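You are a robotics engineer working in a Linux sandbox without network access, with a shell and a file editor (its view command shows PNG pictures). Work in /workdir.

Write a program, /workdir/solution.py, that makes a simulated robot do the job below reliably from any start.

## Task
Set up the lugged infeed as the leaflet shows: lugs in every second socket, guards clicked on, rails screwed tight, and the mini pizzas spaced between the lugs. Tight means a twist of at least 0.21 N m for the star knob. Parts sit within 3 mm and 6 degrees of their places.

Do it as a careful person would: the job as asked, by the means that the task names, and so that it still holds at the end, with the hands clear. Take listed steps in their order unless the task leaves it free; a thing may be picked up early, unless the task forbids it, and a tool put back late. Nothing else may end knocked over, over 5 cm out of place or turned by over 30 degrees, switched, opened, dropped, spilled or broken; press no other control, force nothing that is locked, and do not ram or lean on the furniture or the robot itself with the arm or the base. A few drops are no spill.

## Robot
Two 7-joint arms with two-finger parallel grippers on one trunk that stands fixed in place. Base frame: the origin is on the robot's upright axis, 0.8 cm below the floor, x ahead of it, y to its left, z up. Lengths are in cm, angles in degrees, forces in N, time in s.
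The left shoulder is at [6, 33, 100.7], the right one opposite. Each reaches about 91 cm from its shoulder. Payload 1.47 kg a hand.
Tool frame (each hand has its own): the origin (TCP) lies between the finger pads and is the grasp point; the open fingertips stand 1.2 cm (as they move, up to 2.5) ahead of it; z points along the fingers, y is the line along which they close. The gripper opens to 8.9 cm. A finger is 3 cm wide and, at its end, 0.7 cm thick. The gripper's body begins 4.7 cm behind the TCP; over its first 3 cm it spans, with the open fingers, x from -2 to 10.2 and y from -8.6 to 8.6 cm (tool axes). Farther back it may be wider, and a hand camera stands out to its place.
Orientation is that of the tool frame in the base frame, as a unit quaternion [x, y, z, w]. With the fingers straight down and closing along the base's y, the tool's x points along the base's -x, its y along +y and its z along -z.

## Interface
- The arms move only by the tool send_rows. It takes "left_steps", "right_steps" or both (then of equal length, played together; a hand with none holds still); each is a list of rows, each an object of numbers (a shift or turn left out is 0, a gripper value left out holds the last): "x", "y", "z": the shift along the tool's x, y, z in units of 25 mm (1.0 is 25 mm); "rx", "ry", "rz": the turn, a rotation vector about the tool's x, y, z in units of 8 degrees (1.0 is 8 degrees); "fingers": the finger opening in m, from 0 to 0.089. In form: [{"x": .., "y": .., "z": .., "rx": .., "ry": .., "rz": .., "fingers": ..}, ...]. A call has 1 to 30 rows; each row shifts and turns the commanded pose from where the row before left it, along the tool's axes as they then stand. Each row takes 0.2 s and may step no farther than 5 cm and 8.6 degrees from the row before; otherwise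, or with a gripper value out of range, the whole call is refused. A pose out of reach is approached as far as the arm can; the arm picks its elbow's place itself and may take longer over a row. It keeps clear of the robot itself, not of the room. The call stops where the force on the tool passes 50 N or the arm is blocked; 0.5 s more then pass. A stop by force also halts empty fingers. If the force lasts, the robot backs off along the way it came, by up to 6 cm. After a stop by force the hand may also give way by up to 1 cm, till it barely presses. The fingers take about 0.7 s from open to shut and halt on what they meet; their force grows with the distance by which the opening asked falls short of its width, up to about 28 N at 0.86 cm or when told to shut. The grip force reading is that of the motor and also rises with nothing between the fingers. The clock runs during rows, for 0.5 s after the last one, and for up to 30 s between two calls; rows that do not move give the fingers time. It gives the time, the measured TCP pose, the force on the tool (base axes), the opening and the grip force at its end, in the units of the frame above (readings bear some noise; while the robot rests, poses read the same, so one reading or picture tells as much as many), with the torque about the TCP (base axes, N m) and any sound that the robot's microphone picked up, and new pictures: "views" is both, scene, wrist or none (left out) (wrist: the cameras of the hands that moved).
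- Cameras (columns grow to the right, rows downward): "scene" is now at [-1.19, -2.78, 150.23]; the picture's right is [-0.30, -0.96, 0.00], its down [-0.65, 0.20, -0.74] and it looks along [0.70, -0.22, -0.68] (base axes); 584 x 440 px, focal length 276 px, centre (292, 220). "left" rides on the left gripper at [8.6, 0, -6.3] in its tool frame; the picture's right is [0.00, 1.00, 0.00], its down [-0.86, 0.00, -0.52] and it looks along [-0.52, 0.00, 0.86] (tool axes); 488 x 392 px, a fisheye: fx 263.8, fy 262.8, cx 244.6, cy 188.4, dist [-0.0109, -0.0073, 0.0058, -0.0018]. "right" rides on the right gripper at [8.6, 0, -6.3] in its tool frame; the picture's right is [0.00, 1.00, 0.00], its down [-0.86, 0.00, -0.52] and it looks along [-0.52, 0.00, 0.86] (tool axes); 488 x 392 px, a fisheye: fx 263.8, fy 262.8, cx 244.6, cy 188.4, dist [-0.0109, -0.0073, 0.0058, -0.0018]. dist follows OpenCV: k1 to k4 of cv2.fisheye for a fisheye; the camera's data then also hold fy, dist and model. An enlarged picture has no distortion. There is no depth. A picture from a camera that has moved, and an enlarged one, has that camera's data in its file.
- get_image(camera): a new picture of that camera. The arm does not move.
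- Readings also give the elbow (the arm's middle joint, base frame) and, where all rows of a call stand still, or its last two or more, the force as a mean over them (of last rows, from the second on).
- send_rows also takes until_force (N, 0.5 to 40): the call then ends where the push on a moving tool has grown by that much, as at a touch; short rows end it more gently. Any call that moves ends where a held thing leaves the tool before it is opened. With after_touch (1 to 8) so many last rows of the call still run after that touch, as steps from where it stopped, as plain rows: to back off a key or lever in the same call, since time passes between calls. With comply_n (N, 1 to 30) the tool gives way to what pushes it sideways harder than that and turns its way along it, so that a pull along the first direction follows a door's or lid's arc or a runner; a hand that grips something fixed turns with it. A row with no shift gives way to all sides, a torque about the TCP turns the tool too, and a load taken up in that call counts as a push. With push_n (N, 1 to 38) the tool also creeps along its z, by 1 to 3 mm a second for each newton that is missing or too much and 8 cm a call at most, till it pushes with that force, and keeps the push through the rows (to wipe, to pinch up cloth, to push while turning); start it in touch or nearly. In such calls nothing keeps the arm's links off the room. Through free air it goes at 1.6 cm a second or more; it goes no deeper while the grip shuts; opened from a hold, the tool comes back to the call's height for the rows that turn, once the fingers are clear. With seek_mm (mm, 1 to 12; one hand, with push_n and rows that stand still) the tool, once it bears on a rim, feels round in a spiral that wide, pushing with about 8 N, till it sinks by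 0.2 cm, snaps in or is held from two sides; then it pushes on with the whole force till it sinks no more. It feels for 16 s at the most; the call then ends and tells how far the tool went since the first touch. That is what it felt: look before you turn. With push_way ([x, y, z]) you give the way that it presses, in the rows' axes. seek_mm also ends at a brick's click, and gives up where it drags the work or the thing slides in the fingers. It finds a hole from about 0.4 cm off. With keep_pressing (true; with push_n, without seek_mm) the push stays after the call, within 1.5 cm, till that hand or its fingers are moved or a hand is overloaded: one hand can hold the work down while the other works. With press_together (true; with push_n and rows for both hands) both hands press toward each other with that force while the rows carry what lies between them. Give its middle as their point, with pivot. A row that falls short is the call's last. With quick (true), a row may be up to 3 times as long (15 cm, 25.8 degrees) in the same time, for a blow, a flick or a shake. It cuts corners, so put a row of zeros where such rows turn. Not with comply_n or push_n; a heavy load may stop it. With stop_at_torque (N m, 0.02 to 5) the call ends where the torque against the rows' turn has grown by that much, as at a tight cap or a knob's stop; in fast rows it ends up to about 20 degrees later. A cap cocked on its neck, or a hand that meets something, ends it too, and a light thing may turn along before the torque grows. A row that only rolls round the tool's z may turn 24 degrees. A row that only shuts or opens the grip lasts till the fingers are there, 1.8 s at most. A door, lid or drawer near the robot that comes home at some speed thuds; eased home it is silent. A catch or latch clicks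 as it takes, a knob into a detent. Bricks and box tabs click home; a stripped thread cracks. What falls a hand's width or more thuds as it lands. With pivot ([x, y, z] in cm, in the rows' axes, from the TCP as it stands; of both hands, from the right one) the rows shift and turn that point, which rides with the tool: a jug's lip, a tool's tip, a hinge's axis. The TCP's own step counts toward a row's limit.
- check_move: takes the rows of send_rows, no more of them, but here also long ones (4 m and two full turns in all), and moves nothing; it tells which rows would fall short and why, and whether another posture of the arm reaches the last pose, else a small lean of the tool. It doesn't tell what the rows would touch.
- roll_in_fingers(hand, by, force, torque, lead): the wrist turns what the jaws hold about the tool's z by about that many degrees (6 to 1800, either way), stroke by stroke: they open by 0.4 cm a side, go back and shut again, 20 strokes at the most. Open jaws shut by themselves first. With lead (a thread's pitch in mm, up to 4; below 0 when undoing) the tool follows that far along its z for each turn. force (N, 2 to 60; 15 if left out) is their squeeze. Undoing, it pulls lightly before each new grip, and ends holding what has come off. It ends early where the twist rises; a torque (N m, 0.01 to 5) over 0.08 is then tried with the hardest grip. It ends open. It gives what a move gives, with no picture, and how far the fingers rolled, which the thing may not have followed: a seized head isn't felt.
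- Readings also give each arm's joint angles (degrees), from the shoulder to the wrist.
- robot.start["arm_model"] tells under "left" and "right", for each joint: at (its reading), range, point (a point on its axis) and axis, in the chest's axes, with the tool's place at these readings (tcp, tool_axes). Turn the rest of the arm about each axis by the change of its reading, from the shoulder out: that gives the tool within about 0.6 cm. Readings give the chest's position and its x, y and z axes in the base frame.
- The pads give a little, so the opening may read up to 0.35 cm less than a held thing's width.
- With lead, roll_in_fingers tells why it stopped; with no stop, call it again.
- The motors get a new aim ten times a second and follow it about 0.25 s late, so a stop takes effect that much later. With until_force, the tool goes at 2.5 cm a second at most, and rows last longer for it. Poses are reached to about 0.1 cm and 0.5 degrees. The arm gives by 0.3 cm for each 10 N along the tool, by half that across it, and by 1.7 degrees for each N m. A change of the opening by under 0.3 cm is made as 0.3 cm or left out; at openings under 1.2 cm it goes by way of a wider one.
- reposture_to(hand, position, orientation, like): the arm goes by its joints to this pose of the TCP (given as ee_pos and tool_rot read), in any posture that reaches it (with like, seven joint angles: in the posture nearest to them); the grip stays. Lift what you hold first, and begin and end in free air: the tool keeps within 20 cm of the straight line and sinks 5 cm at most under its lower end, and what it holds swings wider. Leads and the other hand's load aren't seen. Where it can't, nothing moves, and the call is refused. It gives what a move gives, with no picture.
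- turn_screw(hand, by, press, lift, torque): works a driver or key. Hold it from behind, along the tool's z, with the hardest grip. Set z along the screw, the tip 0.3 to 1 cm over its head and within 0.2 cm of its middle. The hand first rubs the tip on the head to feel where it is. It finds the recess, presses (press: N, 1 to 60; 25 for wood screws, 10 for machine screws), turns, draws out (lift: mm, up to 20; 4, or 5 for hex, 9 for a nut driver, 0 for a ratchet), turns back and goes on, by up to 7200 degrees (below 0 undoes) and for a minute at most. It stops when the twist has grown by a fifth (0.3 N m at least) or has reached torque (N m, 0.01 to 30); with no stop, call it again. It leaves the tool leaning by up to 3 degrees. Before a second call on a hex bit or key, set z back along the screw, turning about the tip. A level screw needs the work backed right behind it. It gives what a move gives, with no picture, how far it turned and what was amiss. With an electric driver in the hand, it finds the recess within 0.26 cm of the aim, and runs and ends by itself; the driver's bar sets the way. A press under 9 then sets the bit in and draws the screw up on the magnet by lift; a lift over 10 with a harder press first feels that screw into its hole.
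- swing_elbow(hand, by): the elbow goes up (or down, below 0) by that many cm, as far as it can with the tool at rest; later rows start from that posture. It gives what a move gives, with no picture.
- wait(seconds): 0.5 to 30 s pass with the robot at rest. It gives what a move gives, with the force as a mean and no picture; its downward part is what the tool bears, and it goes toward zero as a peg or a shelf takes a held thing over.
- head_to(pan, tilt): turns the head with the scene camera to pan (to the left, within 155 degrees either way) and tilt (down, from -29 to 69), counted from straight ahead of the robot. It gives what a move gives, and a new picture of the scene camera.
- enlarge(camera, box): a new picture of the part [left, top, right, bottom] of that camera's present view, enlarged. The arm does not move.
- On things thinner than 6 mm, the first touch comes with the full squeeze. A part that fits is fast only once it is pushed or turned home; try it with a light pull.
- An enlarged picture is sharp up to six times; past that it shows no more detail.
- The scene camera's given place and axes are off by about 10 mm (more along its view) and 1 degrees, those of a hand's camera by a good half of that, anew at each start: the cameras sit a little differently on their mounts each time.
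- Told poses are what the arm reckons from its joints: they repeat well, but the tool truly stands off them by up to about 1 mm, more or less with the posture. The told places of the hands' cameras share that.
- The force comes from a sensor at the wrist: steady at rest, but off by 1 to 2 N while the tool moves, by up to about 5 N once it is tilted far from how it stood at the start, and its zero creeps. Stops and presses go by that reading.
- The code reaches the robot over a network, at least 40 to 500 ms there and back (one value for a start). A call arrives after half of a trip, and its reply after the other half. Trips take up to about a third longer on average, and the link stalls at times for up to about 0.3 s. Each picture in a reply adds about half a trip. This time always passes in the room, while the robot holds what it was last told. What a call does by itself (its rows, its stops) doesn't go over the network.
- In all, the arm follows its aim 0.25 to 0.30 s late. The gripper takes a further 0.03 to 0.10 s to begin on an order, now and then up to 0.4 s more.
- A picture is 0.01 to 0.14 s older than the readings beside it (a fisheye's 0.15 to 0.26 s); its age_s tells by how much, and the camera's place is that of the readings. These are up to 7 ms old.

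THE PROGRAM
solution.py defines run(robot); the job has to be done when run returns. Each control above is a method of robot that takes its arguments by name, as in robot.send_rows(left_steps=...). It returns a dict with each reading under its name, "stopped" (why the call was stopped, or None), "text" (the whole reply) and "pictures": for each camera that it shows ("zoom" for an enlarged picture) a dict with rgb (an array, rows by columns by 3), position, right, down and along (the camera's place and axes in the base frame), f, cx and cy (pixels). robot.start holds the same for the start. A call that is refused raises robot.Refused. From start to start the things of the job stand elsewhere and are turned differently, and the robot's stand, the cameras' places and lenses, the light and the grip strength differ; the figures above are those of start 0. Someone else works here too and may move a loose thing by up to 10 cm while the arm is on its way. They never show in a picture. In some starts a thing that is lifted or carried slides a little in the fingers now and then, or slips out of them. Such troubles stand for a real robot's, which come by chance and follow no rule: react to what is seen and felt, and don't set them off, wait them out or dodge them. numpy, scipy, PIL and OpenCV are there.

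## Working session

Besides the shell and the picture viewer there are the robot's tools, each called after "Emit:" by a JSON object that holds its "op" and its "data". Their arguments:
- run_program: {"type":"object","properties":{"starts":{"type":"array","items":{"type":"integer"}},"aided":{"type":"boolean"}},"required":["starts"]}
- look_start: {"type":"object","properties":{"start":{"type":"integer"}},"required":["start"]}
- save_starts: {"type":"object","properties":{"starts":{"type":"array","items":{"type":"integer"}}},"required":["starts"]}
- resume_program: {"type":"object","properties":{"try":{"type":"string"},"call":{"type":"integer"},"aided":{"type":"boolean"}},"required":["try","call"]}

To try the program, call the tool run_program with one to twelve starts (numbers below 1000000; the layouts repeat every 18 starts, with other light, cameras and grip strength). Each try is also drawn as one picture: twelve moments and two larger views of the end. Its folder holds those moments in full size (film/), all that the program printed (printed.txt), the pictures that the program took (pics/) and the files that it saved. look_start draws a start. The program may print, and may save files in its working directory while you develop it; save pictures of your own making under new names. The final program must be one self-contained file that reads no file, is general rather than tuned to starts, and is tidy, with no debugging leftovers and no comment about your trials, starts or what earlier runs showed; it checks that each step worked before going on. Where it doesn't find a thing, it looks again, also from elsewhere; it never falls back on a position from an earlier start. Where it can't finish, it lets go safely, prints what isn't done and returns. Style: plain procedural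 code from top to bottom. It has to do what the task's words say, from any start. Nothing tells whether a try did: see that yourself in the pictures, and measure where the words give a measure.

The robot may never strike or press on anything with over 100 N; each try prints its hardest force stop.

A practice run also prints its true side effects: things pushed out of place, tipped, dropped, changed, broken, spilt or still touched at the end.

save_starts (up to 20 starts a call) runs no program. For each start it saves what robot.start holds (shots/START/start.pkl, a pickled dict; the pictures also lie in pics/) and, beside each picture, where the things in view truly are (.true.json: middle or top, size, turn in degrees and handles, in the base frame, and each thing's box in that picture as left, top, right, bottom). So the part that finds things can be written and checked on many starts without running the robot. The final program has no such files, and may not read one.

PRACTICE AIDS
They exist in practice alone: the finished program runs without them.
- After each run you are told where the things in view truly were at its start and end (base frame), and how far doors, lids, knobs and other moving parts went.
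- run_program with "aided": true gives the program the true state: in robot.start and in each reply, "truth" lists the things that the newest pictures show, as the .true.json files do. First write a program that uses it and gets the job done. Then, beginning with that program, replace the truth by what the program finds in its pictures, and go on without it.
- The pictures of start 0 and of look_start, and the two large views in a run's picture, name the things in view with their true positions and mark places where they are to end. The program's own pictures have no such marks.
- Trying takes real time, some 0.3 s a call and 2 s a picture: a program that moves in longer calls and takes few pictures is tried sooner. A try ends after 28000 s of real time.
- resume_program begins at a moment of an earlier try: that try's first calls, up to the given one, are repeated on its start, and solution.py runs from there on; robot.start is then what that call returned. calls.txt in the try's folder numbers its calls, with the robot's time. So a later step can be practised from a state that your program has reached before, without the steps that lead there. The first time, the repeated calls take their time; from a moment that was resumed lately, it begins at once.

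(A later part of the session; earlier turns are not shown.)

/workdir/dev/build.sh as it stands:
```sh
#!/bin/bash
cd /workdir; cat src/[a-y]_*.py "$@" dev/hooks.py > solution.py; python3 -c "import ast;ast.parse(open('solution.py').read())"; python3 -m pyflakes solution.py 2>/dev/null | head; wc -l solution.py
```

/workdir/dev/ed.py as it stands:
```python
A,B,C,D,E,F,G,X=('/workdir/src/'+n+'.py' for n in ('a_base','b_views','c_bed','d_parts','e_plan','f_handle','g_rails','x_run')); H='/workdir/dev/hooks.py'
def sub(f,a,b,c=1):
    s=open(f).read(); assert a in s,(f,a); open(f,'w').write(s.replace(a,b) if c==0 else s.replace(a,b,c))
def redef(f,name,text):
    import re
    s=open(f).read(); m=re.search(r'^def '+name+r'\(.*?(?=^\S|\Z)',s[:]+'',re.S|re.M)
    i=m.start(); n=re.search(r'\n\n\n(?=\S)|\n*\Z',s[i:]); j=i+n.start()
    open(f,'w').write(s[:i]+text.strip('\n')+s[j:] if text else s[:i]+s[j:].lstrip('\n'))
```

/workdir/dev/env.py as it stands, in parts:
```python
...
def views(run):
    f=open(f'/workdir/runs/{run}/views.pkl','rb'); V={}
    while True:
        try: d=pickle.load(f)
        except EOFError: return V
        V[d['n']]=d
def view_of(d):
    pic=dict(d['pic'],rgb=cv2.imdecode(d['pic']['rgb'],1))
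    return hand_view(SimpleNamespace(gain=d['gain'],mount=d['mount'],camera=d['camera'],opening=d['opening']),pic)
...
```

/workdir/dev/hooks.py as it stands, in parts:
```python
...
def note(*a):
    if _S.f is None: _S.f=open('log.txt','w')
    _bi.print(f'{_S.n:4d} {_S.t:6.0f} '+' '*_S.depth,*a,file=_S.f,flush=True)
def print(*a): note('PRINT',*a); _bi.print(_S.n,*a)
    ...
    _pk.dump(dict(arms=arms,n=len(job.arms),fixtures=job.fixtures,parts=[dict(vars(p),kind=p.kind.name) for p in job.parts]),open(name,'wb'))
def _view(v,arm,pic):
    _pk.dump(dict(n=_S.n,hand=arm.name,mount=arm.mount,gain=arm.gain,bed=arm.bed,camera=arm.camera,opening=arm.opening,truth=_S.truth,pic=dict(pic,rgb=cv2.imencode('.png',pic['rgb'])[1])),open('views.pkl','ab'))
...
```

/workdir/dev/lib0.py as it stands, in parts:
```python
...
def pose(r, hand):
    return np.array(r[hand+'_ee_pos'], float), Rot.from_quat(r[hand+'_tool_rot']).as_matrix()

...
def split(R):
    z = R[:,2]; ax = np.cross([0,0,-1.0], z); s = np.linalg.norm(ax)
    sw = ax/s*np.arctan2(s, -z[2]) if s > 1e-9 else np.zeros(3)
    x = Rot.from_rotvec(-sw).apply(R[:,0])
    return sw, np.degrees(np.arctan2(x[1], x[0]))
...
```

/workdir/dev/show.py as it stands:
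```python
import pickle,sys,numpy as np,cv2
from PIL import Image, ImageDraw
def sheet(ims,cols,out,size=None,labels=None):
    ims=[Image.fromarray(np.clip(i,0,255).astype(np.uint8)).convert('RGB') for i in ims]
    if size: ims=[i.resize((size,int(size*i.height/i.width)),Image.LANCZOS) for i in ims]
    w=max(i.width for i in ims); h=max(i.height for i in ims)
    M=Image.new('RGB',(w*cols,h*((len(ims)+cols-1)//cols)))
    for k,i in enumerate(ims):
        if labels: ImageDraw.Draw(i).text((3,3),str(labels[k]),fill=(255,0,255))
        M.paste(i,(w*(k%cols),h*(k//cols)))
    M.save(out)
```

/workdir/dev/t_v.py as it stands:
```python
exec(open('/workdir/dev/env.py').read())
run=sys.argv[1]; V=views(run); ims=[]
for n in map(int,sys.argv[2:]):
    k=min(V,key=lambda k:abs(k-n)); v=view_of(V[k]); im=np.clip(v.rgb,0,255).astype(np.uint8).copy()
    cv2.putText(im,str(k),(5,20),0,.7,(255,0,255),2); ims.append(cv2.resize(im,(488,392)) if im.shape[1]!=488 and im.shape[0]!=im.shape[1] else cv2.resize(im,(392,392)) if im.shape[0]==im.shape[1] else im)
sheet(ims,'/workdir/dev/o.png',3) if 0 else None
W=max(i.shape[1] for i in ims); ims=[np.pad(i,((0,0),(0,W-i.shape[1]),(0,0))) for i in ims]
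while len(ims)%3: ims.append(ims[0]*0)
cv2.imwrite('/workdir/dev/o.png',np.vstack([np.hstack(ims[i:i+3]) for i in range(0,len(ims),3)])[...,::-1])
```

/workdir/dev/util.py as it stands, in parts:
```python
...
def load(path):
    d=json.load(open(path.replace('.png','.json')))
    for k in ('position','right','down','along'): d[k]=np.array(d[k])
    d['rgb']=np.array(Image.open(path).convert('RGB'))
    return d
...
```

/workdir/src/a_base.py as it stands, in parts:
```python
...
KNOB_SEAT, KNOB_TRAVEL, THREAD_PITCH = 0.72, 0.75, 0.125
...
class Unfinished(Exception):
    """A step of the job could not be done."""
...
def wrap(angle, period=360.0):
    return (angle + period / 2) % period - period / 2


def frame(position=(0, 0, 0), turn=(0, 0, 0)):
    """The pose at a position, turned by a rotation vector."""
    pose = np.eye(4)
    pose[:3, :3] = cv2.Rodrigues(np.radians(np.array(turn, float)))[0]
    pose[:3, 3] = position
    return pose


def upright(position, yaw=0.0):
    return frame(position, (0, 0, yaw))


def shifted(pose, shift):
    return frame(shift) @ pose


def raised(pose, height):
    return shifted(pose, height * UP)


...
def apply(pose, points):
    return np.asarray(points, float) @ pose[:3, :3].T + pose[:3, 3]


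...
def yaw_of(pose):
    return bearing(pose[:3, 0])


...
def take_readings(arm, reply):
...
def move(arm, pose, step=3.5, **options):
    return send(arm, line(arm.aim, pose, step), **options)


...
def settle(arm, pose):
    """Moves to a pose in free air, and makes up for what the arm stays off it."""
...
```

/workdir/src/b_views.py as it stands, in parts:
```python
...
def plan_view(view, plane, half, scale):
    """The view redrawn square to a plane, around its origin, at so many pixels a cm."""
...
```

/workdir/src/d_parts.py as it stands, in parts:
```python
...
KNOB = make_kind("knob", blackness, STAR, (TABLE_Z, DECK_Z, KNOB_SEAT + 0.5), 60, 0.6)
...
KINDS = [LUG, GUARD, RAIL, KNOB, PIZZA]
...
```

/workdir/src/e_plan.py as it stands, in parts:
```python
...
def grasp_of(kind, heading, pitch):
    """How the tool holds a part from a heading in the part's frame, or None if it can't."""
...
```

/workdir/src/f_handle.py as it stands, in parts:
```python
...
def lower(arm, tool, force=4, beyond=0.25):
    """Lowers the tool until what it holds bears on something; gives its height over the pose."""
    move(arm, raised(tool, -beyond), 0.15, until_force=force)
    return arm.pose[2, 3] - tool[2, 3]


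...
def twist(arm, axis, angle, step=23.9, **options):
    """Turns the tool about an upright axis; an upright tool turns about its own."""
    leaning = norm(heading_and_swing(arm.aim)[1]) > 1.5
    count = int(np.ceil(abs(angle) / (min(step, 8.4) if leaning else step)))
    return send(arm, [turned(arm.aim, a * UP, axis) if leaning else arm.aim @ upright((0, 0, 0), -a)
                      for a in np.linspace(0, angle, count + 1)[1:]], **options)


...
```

View /workdir/dev/o.png

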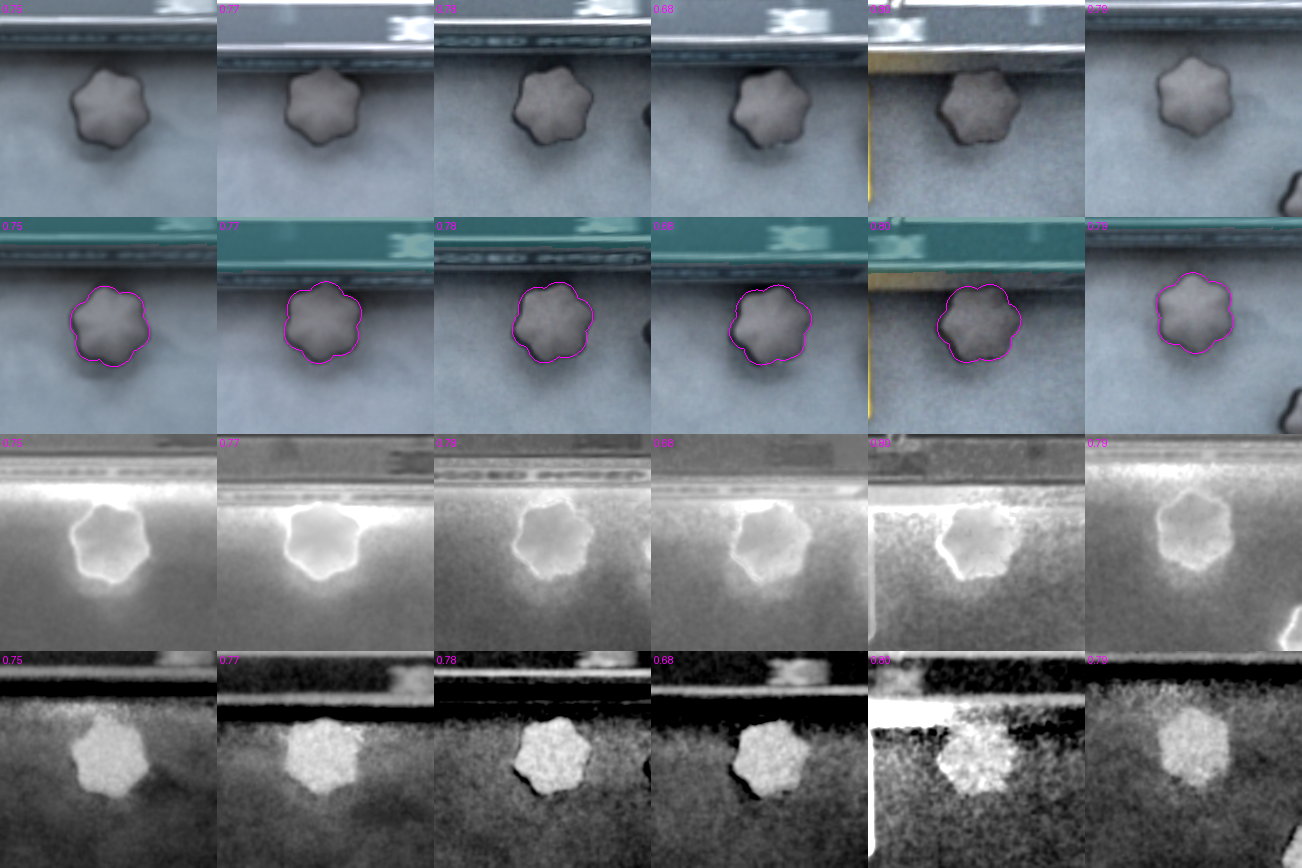

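```bash
cd /workdir && cat > dev/L <<'E'
#!/bin/bash
awk -v a=$2 -v b=$3 '$1>=a && $1<=b' /workdir/runs/$1/log.txt | grep -v " go \| travel \|  parts " | sed 's/  */ /g' | cut -c1-${4:-200}
E
chmod +x dev/L; dev/L 018_start11 766 779; echo; dev/L 018_start9 378 424 | grep -v "^.* q \| now "; dev/L 018_start9 496 506;  python3 dev/t_v.py 018_start11 783 853 860; cp dev/o.png dev/o1.png; python3 dev/t_v.py 018_start9 392 422 510; python3 -c "
import cv2,numpy as np
cv2.imwrite('/workdir/dev/o.png',np.vstack([cv2.imread('/workdir/dev/o1.png'),cv2.imread('/workdir/dev/o.png')]))"
```

```text
 772 1117 lower right (74.18,-1.13,83.44 y55.6 t168.0) 3 0.40 -> 0.22 at(-14.88,6.50,5.78 y150.1 t167.7) F[-0.12 0.19 0.2 ] T[ 0. -0.02 0. ] w3.08 g28.1 J[ 20 62 9 46 -2 61 -32]
 772 1117 > screw_knob right leg[right c47 grasp(-0.20,0.00,4.07 y0.0 t168.0) end(-15.00,6.55,0.72 y150.0 t0.0) True 60] 
 773 1119 twist right [74.25 -1.03 78.6 ] -60.05 23.90 stop_at_torque=0.12 -> True at(-15.00,6.40,5.77 y90.2 t168.0) F[-0.05 -0.61 0.3 ] T[ 0.06 -0.03 -0.01] w3.08 g28.5 J[30 63 -8 45 0 62 31]
 775 1122 twist right [74.25 -1.03 78.6 ] 60.00 -> True at(-14.88,6.42,5.78 y150.2 t167.9) F[ 0.22 -0.28 -0.2 ] T[ 0.05 0.02 -0.01] w4.37 g0.0 J[ 20 62 9 46 -2 62 -32]
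 777 1124 PRINT Trying again, since the part is not in the fingers.
 779 1127 let_go right 2.30 -> None at(-14.08,6.02,9.45 y150.0 t168.2) F[ 0.12 -0.19 -0.3 ] T[ 0.05 0. -0.01] w2.28 g0.1 J[ 19 58 10 47 -2 65 -32]

 381 666 lower right (71.91,-17.60,81.59 y85.0 t180.0) 3 0.60 -> -0.07 at(9.85,4.68,2.82 y179.7 t179.8) F[ 0.61 -0.15 0.8 ] T[-0.06 0.09 0.01] w2.63 g0.3 J[ 12 51 3 66 -2 63 -70]
 383 668 close_on right 1.40 -> None at(9.86,4.66,2.94 y179.7 t179.9) F[0.7 0.06 0.2 ] T[-0.05 0.13 0.02] w1.18 g28.0 J[ 12 51 3 66 -2 63 -70]
 383 668 > seat_rail right rleg[w right 0 c0.0 r0 end(0.00,3.80,0.30 y180.0 t0.0)] 
 388 676 PRINT Trying again, since the part is not in the fingers.
 390 680 let_go right 2.30 -> None at(0.04,3.72,8.54 y-179.8 t179.7) F[ 0.61 -0.05 -0.3 ] T[-0.01 0.1 -0.02] w2.29 g0.2 J[ 19 59 4 43 -3 78 -63]
 394 686 look_over . -0.04 3.78 -> None 
 397 689 survey_rail right rail(0.22,3.43,0.30 y-0.1 t0.0) -> None 
 397 689 true [0.05 5.59 1.1 ] 179.8 0
 397 689 > pinch_rail right rail(0.19,3.42,0.30 y-0.1 t0.0) grasp(0.00,0.00,2.59 y180.0 t180.0) 
 404 704 lower right (71.52,-7.86,81.59 y85.1 t180.0) 3 0.60 -> -0.04 at(0.18,3.43,2.85 y179.9 t180.0) F[ 0.61 -0.05 1. ] T[-0.02 0.07 -0.01] w2.55 g0.1 J[ 20 59 3 52 -3 69 -63]
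 406 706 close_on right 1.40 -> None at(0.21,3.55,2.94 y179.9 t179.7) F[-0.23 2.69 0.1 ] T[0.13 0.06 0.04] w1.18 g27.6 J[ 20 59 3 52 -3 69 -63]
 406 706 > carry_rail right rleg[w right 0 c0.0 r0 end(10.00,4.48,0.30 y180.0 t0.0)] 
 416 728 lower right (71.76,-17.72,81.59 y-94.8 t180.0) 4 0.80 -> -0.02 at(10.07,4.43,2.87 y0.1 t179.7) F[ 0.67 0.36 -1.9 ] T[-0.06 0.08 0. ] w1.89 g27.9 J[ 27 53 -23 67 20 64 98]
 418 732 let_go right 2.60 -> None at(10.11,4.41,6.76 y0.1 t179.7) F[ 0.29 0.12 -0.1 ] T[-0.03 0.04 0. ] w2.59 g0.0 J[ 27 50 -24 64 20 69 99]
 422 738 PRINT Trying again, since the rail is not where it was.
 424 741 let_go right 10.08 -> None at(9.98,-2.42,19.45 y89.9 t155.0) F[0.39 0.13 0.1 ] T[-0.03 0.06 0.02] w8.88 g0.0 J[ 25 11 -8 109 -12 37 31]
 504 882 STOP stopped in row 1 (left hand): the arm was blocked; the commanded pose is now the measured one
 504 882 PRINT Trying again, since stopped in row 1 (left hand): the arm was blocked; the commanded pose is now the measured one.
```

View /workdir/dev/o.png

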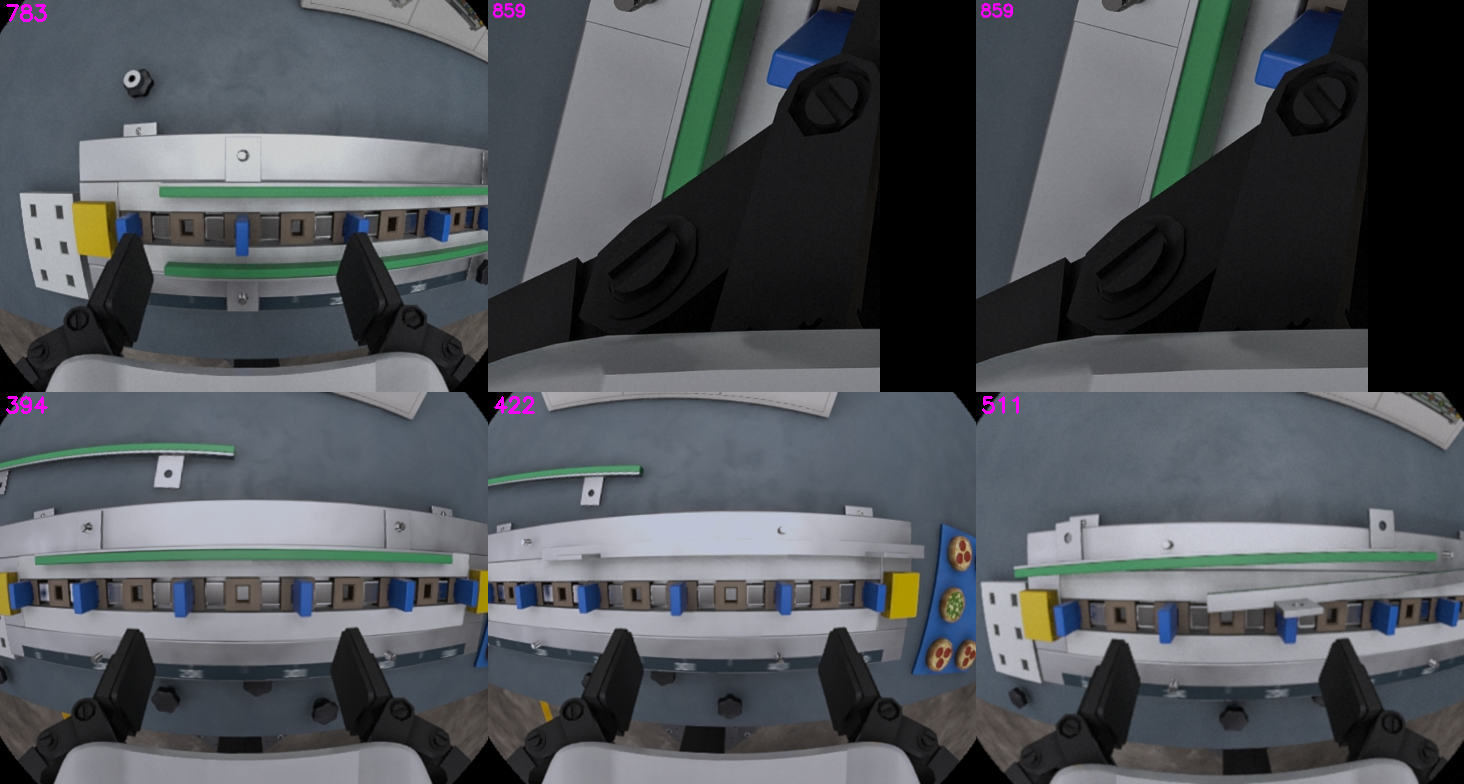

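```bash
cd /workdir && ls dev; grep -l "_load\|b64\|pkl" dev/*.py dev/*.sh | head; ls runs/017_start7; head -5 runs/017_start7/calls.txt; grep -n "def run" -A25 runs/017_start7/solution.py 2>/dev/null | cut -c1-200 | head -40
```

```text
L
ba0.npy
ba0.py
ba1.npy
ba1.py
build.sh
cal.pkl
e1.py
e2.py
e3.py
e4.py
e5.py
e6.py
e7.py
e8.py
e9.py
ed.py
env.py
hooks.py
layouts.py
lib0.py
meas.py
mont.py
o.png
o1.png
show.py
summ.py
surveys.txt
t_cal.py
t_hover.py
t_insp.py
t_k.py
t_k2.py
t_k3.py
t_parts.py
t_plan.py
t_prof.py
t_rail.py
t_s.py
t_scene.py
t_scene2.py
t_shape.py
t_sock.py
t_sock2.py
t_sock3.py
t_v.py
util.py
dev/ba0.py
dev/e2.py
dev/e6.py
dev/e8.py
dev/env.py
dev/hooks.py
dev/lib0.py
dev/t_cal.py
dev/t_hover.py
dev/t_parts.py
calls.txt
film
film.png
log.txt
printed.txt
solution.py
1 0.9 s send_rows
2 4.8 s reposture_to
3 5.8 s send_rows
4 9.7 s reposture_to
5 10.9 s head_to
1282:def run(robot):
1283-    r=robot.start; y0=None
1284-    def rd(r): return np.array(r['right_torque'])
1285-    for k in range(32):
1286-        step=4.0
1287-        r=robot.send_rows(right_steps=[dict(rz=step/16),dict(rz=step/16),dict(x=0.0)])
1288-        y=yaw_of(frame((0,0,0),Rotation.from_quat(r['right_tool_rot']).as_rotvec(degrees=True))); y0=y0 or y
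1289-        T=np.array([rd(robot.wait(seconds=0.5)) for _ in range(8)])
1290-        note(k,round(y-y0-4,1),T[:,2].mean().round(2),T[:,2].min(),T[:,2].max(),np.abs(T[:,:2]).max(),r['right_opening'])
1291-
1292-
1293-# ==== DEV HOOKS
1294-import pickle as _pk, time as _tm, traceback as _tb, builtins as _bi
1295-np.set_printoptions(suppress=True,precision=2,linewidth=220)
1296-class _S: t=0; n=0; depth=0; truth=None; f=None; job=None; views=0
1297-def note(*a):
1298-    if _S.f is None: _S.f=open('log.txt','w')
1299-    _bi.print(f'{_S.n:4d} {_S.t:6.0f} '+' '*_S.depth,*a,file=_S.f,flush=True)
1300-def print(*a): note('PRINT',*a); _bi.print(_S.n,*a)
1301-def _p(P): return f'({P[0,3]:.2f},{P[1,3]:.2f},{P[2,3]:.2f} y{yaw_of(P):.1f} t{tilt_of(P):.1f})'
1302-def _f(x):
1303-    if isinstance(x,np.ndarray): return _p(x) if x.shape==(4,4) else (str(x) if x.size<8 else 'arr')
1304-    if isinstance(x,SimpleNamespace):
1305-        if hasattr(x,'name'): return x.name
1306-        if hasattr(x,'kind'): return x.kind.name+_p(x.pose)
1307-        if hasattr(x,'grasp'): return f'leg[{x.arm.name} c{x.cost:.0f} {_f(x.grasp)} end{_p(x.end)} {x.final} {getattr(x,"stroke","")}]'
--
1367:def run(robot):
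1368-    try: _run(_R(robot))
1369-    except Exception: note(_tb.format_exc()); raise
1370-    note('END cpu',round(_tm.process_time()))
```

```bash
cd /workdir && python3 - <<'E'
exec(open('dev/ed.py').read())
sub(H,"def _view(",'''def _load(robot):
    import base64,zlib
    d=_pk.loads(zlib.decompress(base64.b64decode(_JOB))); arms=[SimpleNamespace(**a,robot=robot) for a in d['arms']]
    arms[0].other,arms[1].other=arms[1],arms[0]
    for a in arms: take_readings(a,robot.start); a.aim=a.pose; a.parked=a.parked and not _MID
    K={k.name:k for k in KINDS}
    job=SimpleNamespace(robot=robot,arms=arms[:d['n']],fixtures=d['fixtures'],astray=None,parts=[SimpleNamespace(**dict(p,kind=K[p['kind']])) for p in d['parts']])
    return job
def _view(''')
E
cat > dev/resume.sh <<'E'
#!/bin/bash
# resume.sh RUN PKL script [mid]
cd /workdir; python3 - <<P
import pickle,zlib,base64,numpy as np
d=pickle.load(open('runs/$1/$2.pkl','rb'))
for a in d['arms']: a['lens']=dict(a['lens'],rgb=a['lens']['rgb']*0)
open('/tmp/job.py','w').write('_MID=${4:-0}\n_JOB=%r\n'%base64.b64encode(zlib.compress(pickle.dumps(d))))
P
dev/build.sh /tmp/job.py $3
E
chmod +x dev/resume.sh
cat > dev/e10.py <<'E'
def run(robot):
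    job=_load(robot); arm=job.arms[0]; arm.width=3.08
    end=upright((-15,6.55,KNOB_SEAT),150); tool=arm.bed@end@grasp_of(KNOB,0,12).pose
    rest=raised(tool,KNOB_TRAVEL)
    def z(): return round(arm.pose[2,3]-rest[2,3],2),arm.force.round(1),arm.torque.round(2)
    def trial(off,press,angle):
        r=shifted(rest,arm.bed[:3,:2]@off); axis=(arm.bed@end)[:3,3]+arm.bed[:3,:2]@off
        move(arm,raised(arm.aim,.3)); settle(arm,raised(r,.7)); lower(arm,r,5,.4); a=z()
        move(arm,raised(arm.aim,-press)); b=z()
        twist(arm,axis,-angle); c=z(); here=arm.aim
        free=move(arm,raised(arm.aim,.9),.15,until_force=7+30*press); e=z()
        note('TRIAL',off,press,angle,'caught' if not free else 'free',a,b,c,e)
        if not free:
            move(arm,raised(here,press+.08)); twist(arm,axis,angle+20)
            free=move(arm,raised(arm.aim,.9),.15,until_force=7); note('TRIAL undone',free,z())
            if not free: raise Unfinished('stuck')
    for t in (((0,0),.1,0.1),((0,0),.1,15),((0,0),.1,30),((0,0),.1,60),((0,0),0,60),((.15,0),.1,60),((-.15,0),.1,60),((0,.15),.1,60),((0,-.15),.1,60),((.3,0),.1,60),((-.3,0),.1,60),((0,.3),.1,60),((0,-.3),.1,60)):
        trial(np.array(t[0]),*t[1:])
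E
dev/resume.sh 018_start11 job2 dev/e10.py 1; dev/L 018_start11 762 771 150
```

```text
1535 solution.py
 762 1102 inspect right knob(-10.12,-13.11,-4.70 y119.8 t0.0) -> None 
 762 1102 q 0.97
 762 1102 now knob(-9.88,-13.13,-4.70 y119.5 t0.0)
 762 1102 true [-36.12 -15.1 -3.38] 149.4 0
 765 1106 close_on right 3.08 0 -> None at(-9.83,-13.25,-0.61 y119.3 t168.0) F[ 0.02 -0.2 0. ] T[ 0.05 0. -0.01] w3.08 g28.1 J[ 30 27 0 120 -4 21 9]
 765 1106 pick -> (-0.73,0.00,4.02 y0.0 t168.0) 
 765 1106 > put right knob(-9.88,-13.13,-4.70 y119.5 t0.0) (-0.73,0.00,4.02 y0.0 t168.0) leg[right c47 grasp(-0.20,0.00,4.07 y0.0 t168.0) end(-15.00,6
```

Emit:
{"op": "resume_program", "data": {"try": "018_start11", "call": 771, "aided": true}}

```text
start 11: the program crashed; ended at 1195 s after 57 calls; force stops 1, the hardest at 50 N; side effects: lug knob is still touched; picture: runs/020_start11/film.png
truly, at the start (base frame, cm): pusher lug middle [61.3, 27.1, 76.1], turned -94.0 degrees; pusher lug middle [60.9, 22.1, 76.1], turned -94.0 degrees; pusher lug middle [65.8, 26.8, 76.1], turned -94.0 degrees; pusher lug middle [65.4, 21.8, 76.1], turned -94.0 degrees; pusher lug middle [70.3, 26.4, 76.1], turned -94.0 degrees; pusher lug middle [69.9, 21.4, 76.1], turned -94.0 degrees; guide rail middle [86.1, 6.6, 73.9], turned -97.0 degrees; guide rail middle [81.2, -38.9, 73.9], turned -89.0 degrees; pepperoni mini pizza middle [51.4, -55.0, 74.8], turned -89.0 degrees; spinach mini pizza middle [67.6, -62.6, 74.8], turned -39.0 degrees; pepperoni mini pizza middle [51.6, -63.0, 74.8], turned 11.0 degrees; spinach mini pizza middle [59.4, -54.8, 74.8], turned 61.0 degrees; pepperoni mini pizza middle [67.4, -54.6, 74.8], turned 111.0 degrees; sprocket guard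 middle [54.0, 3.1, 74.2], turned -89.0 degrees; sprocket guard middle [52.9, -26.7, 74.2], turned 40.0 degrees; star knob middle [54.3, 21.7, 74.5], turned 55.0 degrees
truly, at the end (base frame, cm): pusher lug middle [68.5, 9.5, 78.8], turned -94.0 degrees; pusher lug middle [66.2, -20.4, 78.8], turned -94.0 degrees; pusher lug middle [67.7, -0.5, 78.8], turned -95.0 degrees; pusher lug middle [65.4, -30.4, 78.8], turned -94.0 degrees; pusher lug middle [67.0, -10.4, 78.8], turned -95.0 degrees; pusher lug middle [64.7, -40.4, 78.8], turned -94.0 degrees; guide rail middle [60.9, -15.0, 78.9], turned -95.0 degrees; guide rail middle [72.1, -16.0, 78.9], turned 86.0 degrees; pepperoni mini pizza middle [51.4, -55.0, 74.8], turned -89.0 degrees; spinach mini pizza middle [67.6, -62.6, 74.8], turned -39.0 degrees; pepperoni mini pizza middle [51.6, -63.0, 74.8], turned 11.0 degrees; spinach mini pizza middle [59.4, -54.8, 74.8], turned 61.0 degrees; pepperoni mini pizza middle [67.4, -54.6, 74.8], turned 111.0 degrees; sprocket guard middle [68.8, 13.4, 79.2], turned -94.0 degrees; sprocket guard middle [64.3, -44.2, 79.2], turned -95.0 degrees; star knob middle [54.3, 21.7, 74.5], turned 55.0 degrees
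Traceback (most recent call last):
  File "solution.py", line 1533, in run
    try: _run(_R(robot))
         ~~~~^^^^^^^^^^^
  File "solution.py", line 1440, in run
    trial(np.array(t[0]),*t[1:])
    ~~~~~^^^^^^^^^^^^^^^^^^^^^^^
  File "solution.py", line 1436, in trial
    move(arm,raised(here,press+.08)); twist(arm,axis,angle+20)
                                      ~~~~~^^^^^^^^^^^^^^^^^^^
  File "solution.py", line 1474, in w
    try: r=fn(*a,**k)
           ~~^^^^^^^^
  File "solution.py", line 1124, in twist
    return send(arm, [turned(arm.aim, a * UP, axis) if leaning else arm.aim @ upright((0, 0, 0), -a)
  File "solution.py", line 215, in send
    check_hold(arm)
    ~~~~~~~~~~^^^^^
  File "solution.py", line 194, in check_hold
    raise Mishap("the part is not in the fingers")
<run_path>.Mishap: the part is not in the fingers
```

```bash
cd /workdir && grep "TRIAL\|HEARD" runs/020_start11/log.txt | sed 's/np.float64//g; s/array//g; s/  */ /g; s/[][()]//g' | cut -c1-220
```

```text
 6 1122 TRIAL 0 0 0.1 0.1 free 0.23, -4. , -1.7, 1.5, -0.26, 0.02, 0.  0.23, -7. , -4. , 3.1, -0.23, 0.04, -0.01 0.23, -7.1, -4. , 3.1, -0.23, 0.05, -0.01 0.98, -0.7, 0.3, -0.2, -0.06, -0.1 , -0.03
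 13 1130 TRIAL 0 0 0.1 15 free 0.38, -0.5, 0. , 0.4,  0. , -0.09, -0.02 0.38, -0.9, -0.2, 1.6,  0.01, -0.09, -0.01 0.4, 0.1, 0.4, 2.1,  0. , -0.07, -0.02 1.18, -0.7, 0.2, -0.6, -0.03, -0.11, -0.02
 19 1139 TRIAL 0 0 0.1 30 free 0.39, -0.2, 0. , 0.2,  0. , -0.05, 0.  0.39, -0.4, 0. , 1.3, -0.01, -0.02, 0.  0.37, -0.6, -0.1, 2.7, -0.03, -0.02, -0.01 1.2, -0.1, 0.1, -0.5, -0.02, -0.03, 0. 
 25 1148 TRIAL 0 0 0.1 60 caught 0.37, -0.1, -0.3, -0.3,  0.04, -0.02, 0.  0.37, -5.3, -2.9, 2.1,  0.01, 0.02, -0.01 0.33, -1.8, -1.5, 0.3, 0.01, 0.02, 0.02 0.34, -2.9, -1.1, -3.8, -0.07, 0.01, 0. 
 28 1154 TRIAL undone True 1.39, -0.1, -0.3, -0.7,  0.04, -0.02, 0. 
 35 1163 TRIAL 0 0 0 60 caught 0.53, -1.6, 0.4, 0.5,  0.05, -0.16, -0.01 0.53,  0.1, 2.5, -0.5,  0.01, -0.18, -0.01 0.5,  1.7, 2.9, -1.8,  0.05, -0.03, 0.03 0.5, -0.2, 1.1, -0.9,  0.04, -0.01, 0.03
 38 1169 TRIAL undone True 1.57, -0.2, 0.1, -0.6, -0.01, -0.04, 0. 
 46 1179 TRIAL 0.15 0.  0.1 60 free 0.88, 0.5, 0. , 0.5, -0.01, -0.03, -0.01 0.87, 0. , 0.2, 1.7, 0. , 0.02, 0.  0.9, -1. , 1.8, 2.1, -0.01, 0.05, 0.01 0.9,  3.3, 4.5, -7.7,  0.12, -0.14, -0.01
 54 1191 TRIAL -0.15 0.  0.1 60 caught 1.01, -0.6, -0.4, 0.5,  0.02, -0.05, -0.01 1.01, -2.6, -1.2, 2. , 0.04, 0.04, 0.01 0.94, -2.6, -1.7, 2.1, -0.07, -0.04, 0.01 0.94, -2.5, -1.7, -5.2, -0.09, 0.05, -0.04
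```

```bash
cd /workdir && cat > dev/e10.py <<'E'
def run(robot):
    job=_load(robot); arm=job.arms[0]; arm.width=3.08
    end=upright((-15,6.55,KNOB_SEAT),150); tool=arm.bed@end@grasp_of(KNOB,0,12).pose
    rest=raised(tool,KNOB_TRAVEL)
    def z():
        take_readings(arm,robot.wait(seconds=.5)); return f'{arm.pose[2,3]-rest[2,3]:.2f}{(arm.force@arm.bed[:3,:3]).round(1)}'
    def trial(off,press,angle):
        r=shifted(rest,arm.bed[:3,:2]@off); axis=(arm.bed@end)[:3,3]+arm.bed[:3,:2]@off
        move(arm,raised(arm.aim,.5)); settle(arm,raised(r,.8)); o=z(); lower(arm,r,3,.4); a=z()
        move(arm,raised(arm.aim,-press)); b=z()
        twist(arm,axis,-angle); c=z(); here=arm.aim
        move(arm,raised(arm.aim,press+.22)); e=z(); free=arm.force[2]>-2.5
        note('TRIAL',off,press,angle,'caught' if not free else 'free',a,b,c,e)
        if not free:
            move(arm,raised(here,press+.05)); twist(arm,axis,angle+20)
            move(arm,raised(arm.aim,.2)); e=z()
            if arm.force[2]<-2.5: raise Unfinished('stuck')
    try:
      for t in ((0,0),(0,-.13),(.13,0),(-.13,0),(0,.13),(0,-.26),(.26,0),(-.26,0),(0,.26),(0,-.39),(0,0)):
        trial(np.array(t),.15,60)
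    except Exception as e: note('TRIAL',e)
E
dev/resume.sh 018_start11 job2 dev/e10.py 1
```

```text
1538 solution.py
```

Emit:
{"op": "resume_program", "data": {"try": "018_start11", "call": 771, "aided": true}}

```text
start 11: the program ran to its end; ended at 1133 s after 15 calls; force stops 0; side effects: lug knob is still touched; picture: runs/021_start11/film.png
truly, at the start (base frame, cm): pusher lug middle [61.3, 27.1, 76.1], turned -94.0 degrees; pusher lug middle [60.9, 22.1, 76.1], turned -94.0 degrees; pusher lug middle [65.8, 26.8, 76.1], turned -94.0 degrees; pusher lug middle [65.4, 21.8, 76.1], turned -94.0 degrees; pusher lug middle [70.3, 26.4, 76.1], turned -94.0 degrees; pusher lug middle [69.9, 21.4, 76.1], turned -94.0 degrees; guide rail middle [86.1, 6.6, 73.9], turned -97.0 degrees; guide rail middle [81.2, -38.9, 73.9], turned -89.0 degrees; pepperoni mini pizza middle [51.4, -55.0, 74.8], turned -89.0 degrees; spinach mini pizza middle [67.6, -62.6, 74.8], turned -39.0 degrees; pepperoni mini pizza middle [51.6, -63.0, 74.8], turned 11.0 degrees; spinach mini pizza middle [59.4, -54.8, 74.8], turned 61.0 degrees; pepperoni mini pizza middle [67.4, -54.6, 74.8], turned 111.0 degrees; sprocket guard middle [54.0, 3.1, 74.2], turned -89.0 degrees; sprocket guard middle [52.9, -26.7, 74.2], turned 40.0 degrees; star knob middle [54.3, 21.7, 74.5], turned 55.0 degrees
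truly, at the end (base frame, cm): pusher lug middle [68.5, 9.5, 78.8], turned -94.0 degrees; pusher lug middle [66.2, -20.4, 78.8], turned -94.0 degrees; pusher lug middle [67.7, -0.5, 78.8], turned -95.0 degrees; pusher lug middle [65.4, -30.4, 78.8], turned -94.0 degrees; pusher lug middle [67.0, -10.4, 78.8], turned -95.0 degrees; pusher lug middle [64.7, -40.4, 78.8], turned -94.0 degrees; guide rail middle [60.9, -15.0, 78.9], turned -95.0 degrees; guide rail middle [72.1, -16.0, 78.9], turned 86.0 degrees; pepperoni mini pizza middle [51.4, -55.0, 74.8], turned -89.0 degrees; spinach mini pizza middle [67.6, -62.6, 74.8], turned -39.0 degrees; pepperoni mini pizza middle [51.6, -63.0, 74.8], turned 11.0 degrees; sprocket guard middle [68.8, 13.4, 79.2], turned -94.0 degrees; sprocket guard middle [64.3, -44.2, 79.2], turned -95.0 degrees; star knob middle [54.3, 21.7, 74.5], turned 55.0 degrees; star knob middle [58.9, -29.9, 80.0], turned -144.0 degrees; star knob middle [71.9, -30.9, 80.0], turned 90.0 degrees
```

```bash
cd /workdir && grep "TRIAL\|HEARD\|STOP" runs/021_start11/log.txt | sed 's/  */ /g' | cut -c1-220
```

```text
 11 1128 TRIAL [0 0] 0.15 60 free 0.15[ 2.7 -4.3 0.8] 0.15[ 3. -5.4 2.1] 0.11[ 3.8 -5.8 2.3] 0.11[ 2.7 -4.7 -1.6]
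 15 1133 TRIAL the arm did not get there
```

```bash
cd /workdir && cat > dev/t_r2.py <<'E'
exec(open('/workdir/dev/env.py').read())
import re
acc=[];ims=[]
for run in ('018_start2','018_start3','018_start6','018_start11','018_start13'):
    V=views(run); L=open(f'/workdir/runs/{run}/log.txt').read().splitlines(); out=run[4:]
    for i,l in enumerate(L):
        if ' survey_rail ' in l:
            d=V[int(l[:4])]; v=view_of(d); m=re.search(r'rail\((\S+),(\S+),(\S+) y(\S+)',L[i+2]); P=upright([float(m[k]) for k in (1,2,3)],float(m[4]))
            t=re.search(r'true \[(.*)\] (\S+)',L[i+3]); c=apply(inv(P),np.array(t[1].split(),float))
            out+=f' | {"TD"[int(P[2,3]>0)]} {c[0]:.2f} {c[1]:.2f} {wrap(float(t[2])-yaw_of(P)):.1f}'
            if P[2,3]<0:
                for x in(-15,15):
                    p=plan_view(v,d['bed']@P@frame((x,-2,.4)),(2.5,3.5),40); acc.append(p.rgb[::-1])
            elif abs(P[0,3])<1 and len(ims)<10:
                ims.append(plan_view(v,d['bed']@P@frame((15,-2,.4)),(2.5,3.5),40).rgb[::-1])
    print(out)
    for l in L:
        if '> seat_rail' in l: print('   seat',l.split('rleg[w')[1][:14],end='')
        if ' lower ' in l and ' 3  -> ' in l and float(l.split('->')[1].split()[0])<.35: print(l.split('->')[1].split(' T[')[0])
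M=[np.mean(acc[k::2],0) for k in(0,1)]
for m in M:
    for y in range(-5,2): m[int(140-(y+2)*40),:12]=(255,0,0)
sheet(M+ims[:5],7,'/workdir/dev/o.png')
E
python3 dev/t_r2.py
```

```text
start2 | T 0.34 -1.97 -0.5 | T 0.13 -1.97 0.3 | D -0.29 -1.78 0.0 | D 0.08 -1.77 -0.2 | D -0.32 -1.76 -0.6 | T 0.06 -1.91 -0.2 | D 0.13 -1.80 -0.4 | D -0.12 -1.91 -0.1
   seat  right 0 c1.6  0.11 at(0.27,3.44,3.18 y-179.3 t171.2) F[-1.32 -0.33 -3.1 ]
   seat  left 0 c3.2 r -0.05 at(-0.47,3.64,3.15 y-0.1 t164.1) F[ 0.09 -0.21 -0.9 ]
   seat  left 0 c0.0 r 0.06 at(-0.12,-3.73,2.94 y-0.2 t179.7) F[-0.21 -0.09 -1.1 ]
start3 | T 0.00 -1.86 0.0 | D -0.06 -1.93 0.2 | D -0.02 -1.84 -0.6 | T 0.17 -1.85 -0.3 | T 0.11 -1.92 -0.1 | D 0.18 -1.81 0.3 | D 0.20 -1.87 0.3
   seat  right 0 c0.0  0.07 at(0.02,3.75,2.95 y-180.0 t179.8) F[-0.55  0.44 -1.2 ]
   seat  right 0 c0.0  0.08 at(-0.03,-3.80,2.96 y-179.9 t179.9) F[-0.49 -0.16 -1.7 ]
start6 | T 0.01 -1.85 0.0 | T 0.02 -1.89 0.0 | D -0.09 -1.80 -0.2 | D 0.05 -1.84 -0.5 | T 0.08 -1.95 0.5 | T 0.09 -1.95 -0.2 | D 0.17 -1.92 -0.2 | D 0.08 -1.90 -0.4
   seat  right 0 c0.0  0.07 at(0.01,3.67,2.96 y179.9 t177.8) F[ 0.77 -0.36 -1.6 ]
   seat  left 0 c0.0 r 0.21 at(-0.03,-3.85,3.09 y-0.0 t178.1) F[-0.6   0.05 -1.5 ]
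start11 | T 0.02 -1.81 0.0 | D -0.01 -1.92 0.4 | D -0.18 -1.91 0.3 | T 0.01 -1.92 0.2 | T 0.25 -1.81 -0.3 | D 0.10 -1.85 -0.4 | D 0.10 -1.85 -0.5
   seat  right 0 c0.0  -0.02 at(-0.00,3.69,2.87 y180.0 t179.8) F[-0.28 -0.22 -2.1 ]
   seat  right 0 c0.0  0.01 at(-0.10,-3.78,2.90 y179.8 t179.9) F[-0.56 -0.54 -1.9 ]
start13 | T -0.03 -1.86 -0.1 | T -0.05 -1.91 0.5 | D 0.03 -1.81 -0.2 | D -0.01 -1.88 0.4 | T 0.03 -1.79 0.2 | T -0.15 -1.93 -0.3 | D -0.10 -1.88 -0.3 | D -0.04 -1.90 0.5
   seat  right 0 c1.6  -0.01 at(0.42,3.50,3.05 y-178.9 t171.0) F[ 0.48 -0.96 -1.6 ]
   seat  left 0 c0.0 r 0.34 at(0.05,-3.94,3.22 y0.0 t175.8) F[ 0.5   0.04 -1.8 ]
```

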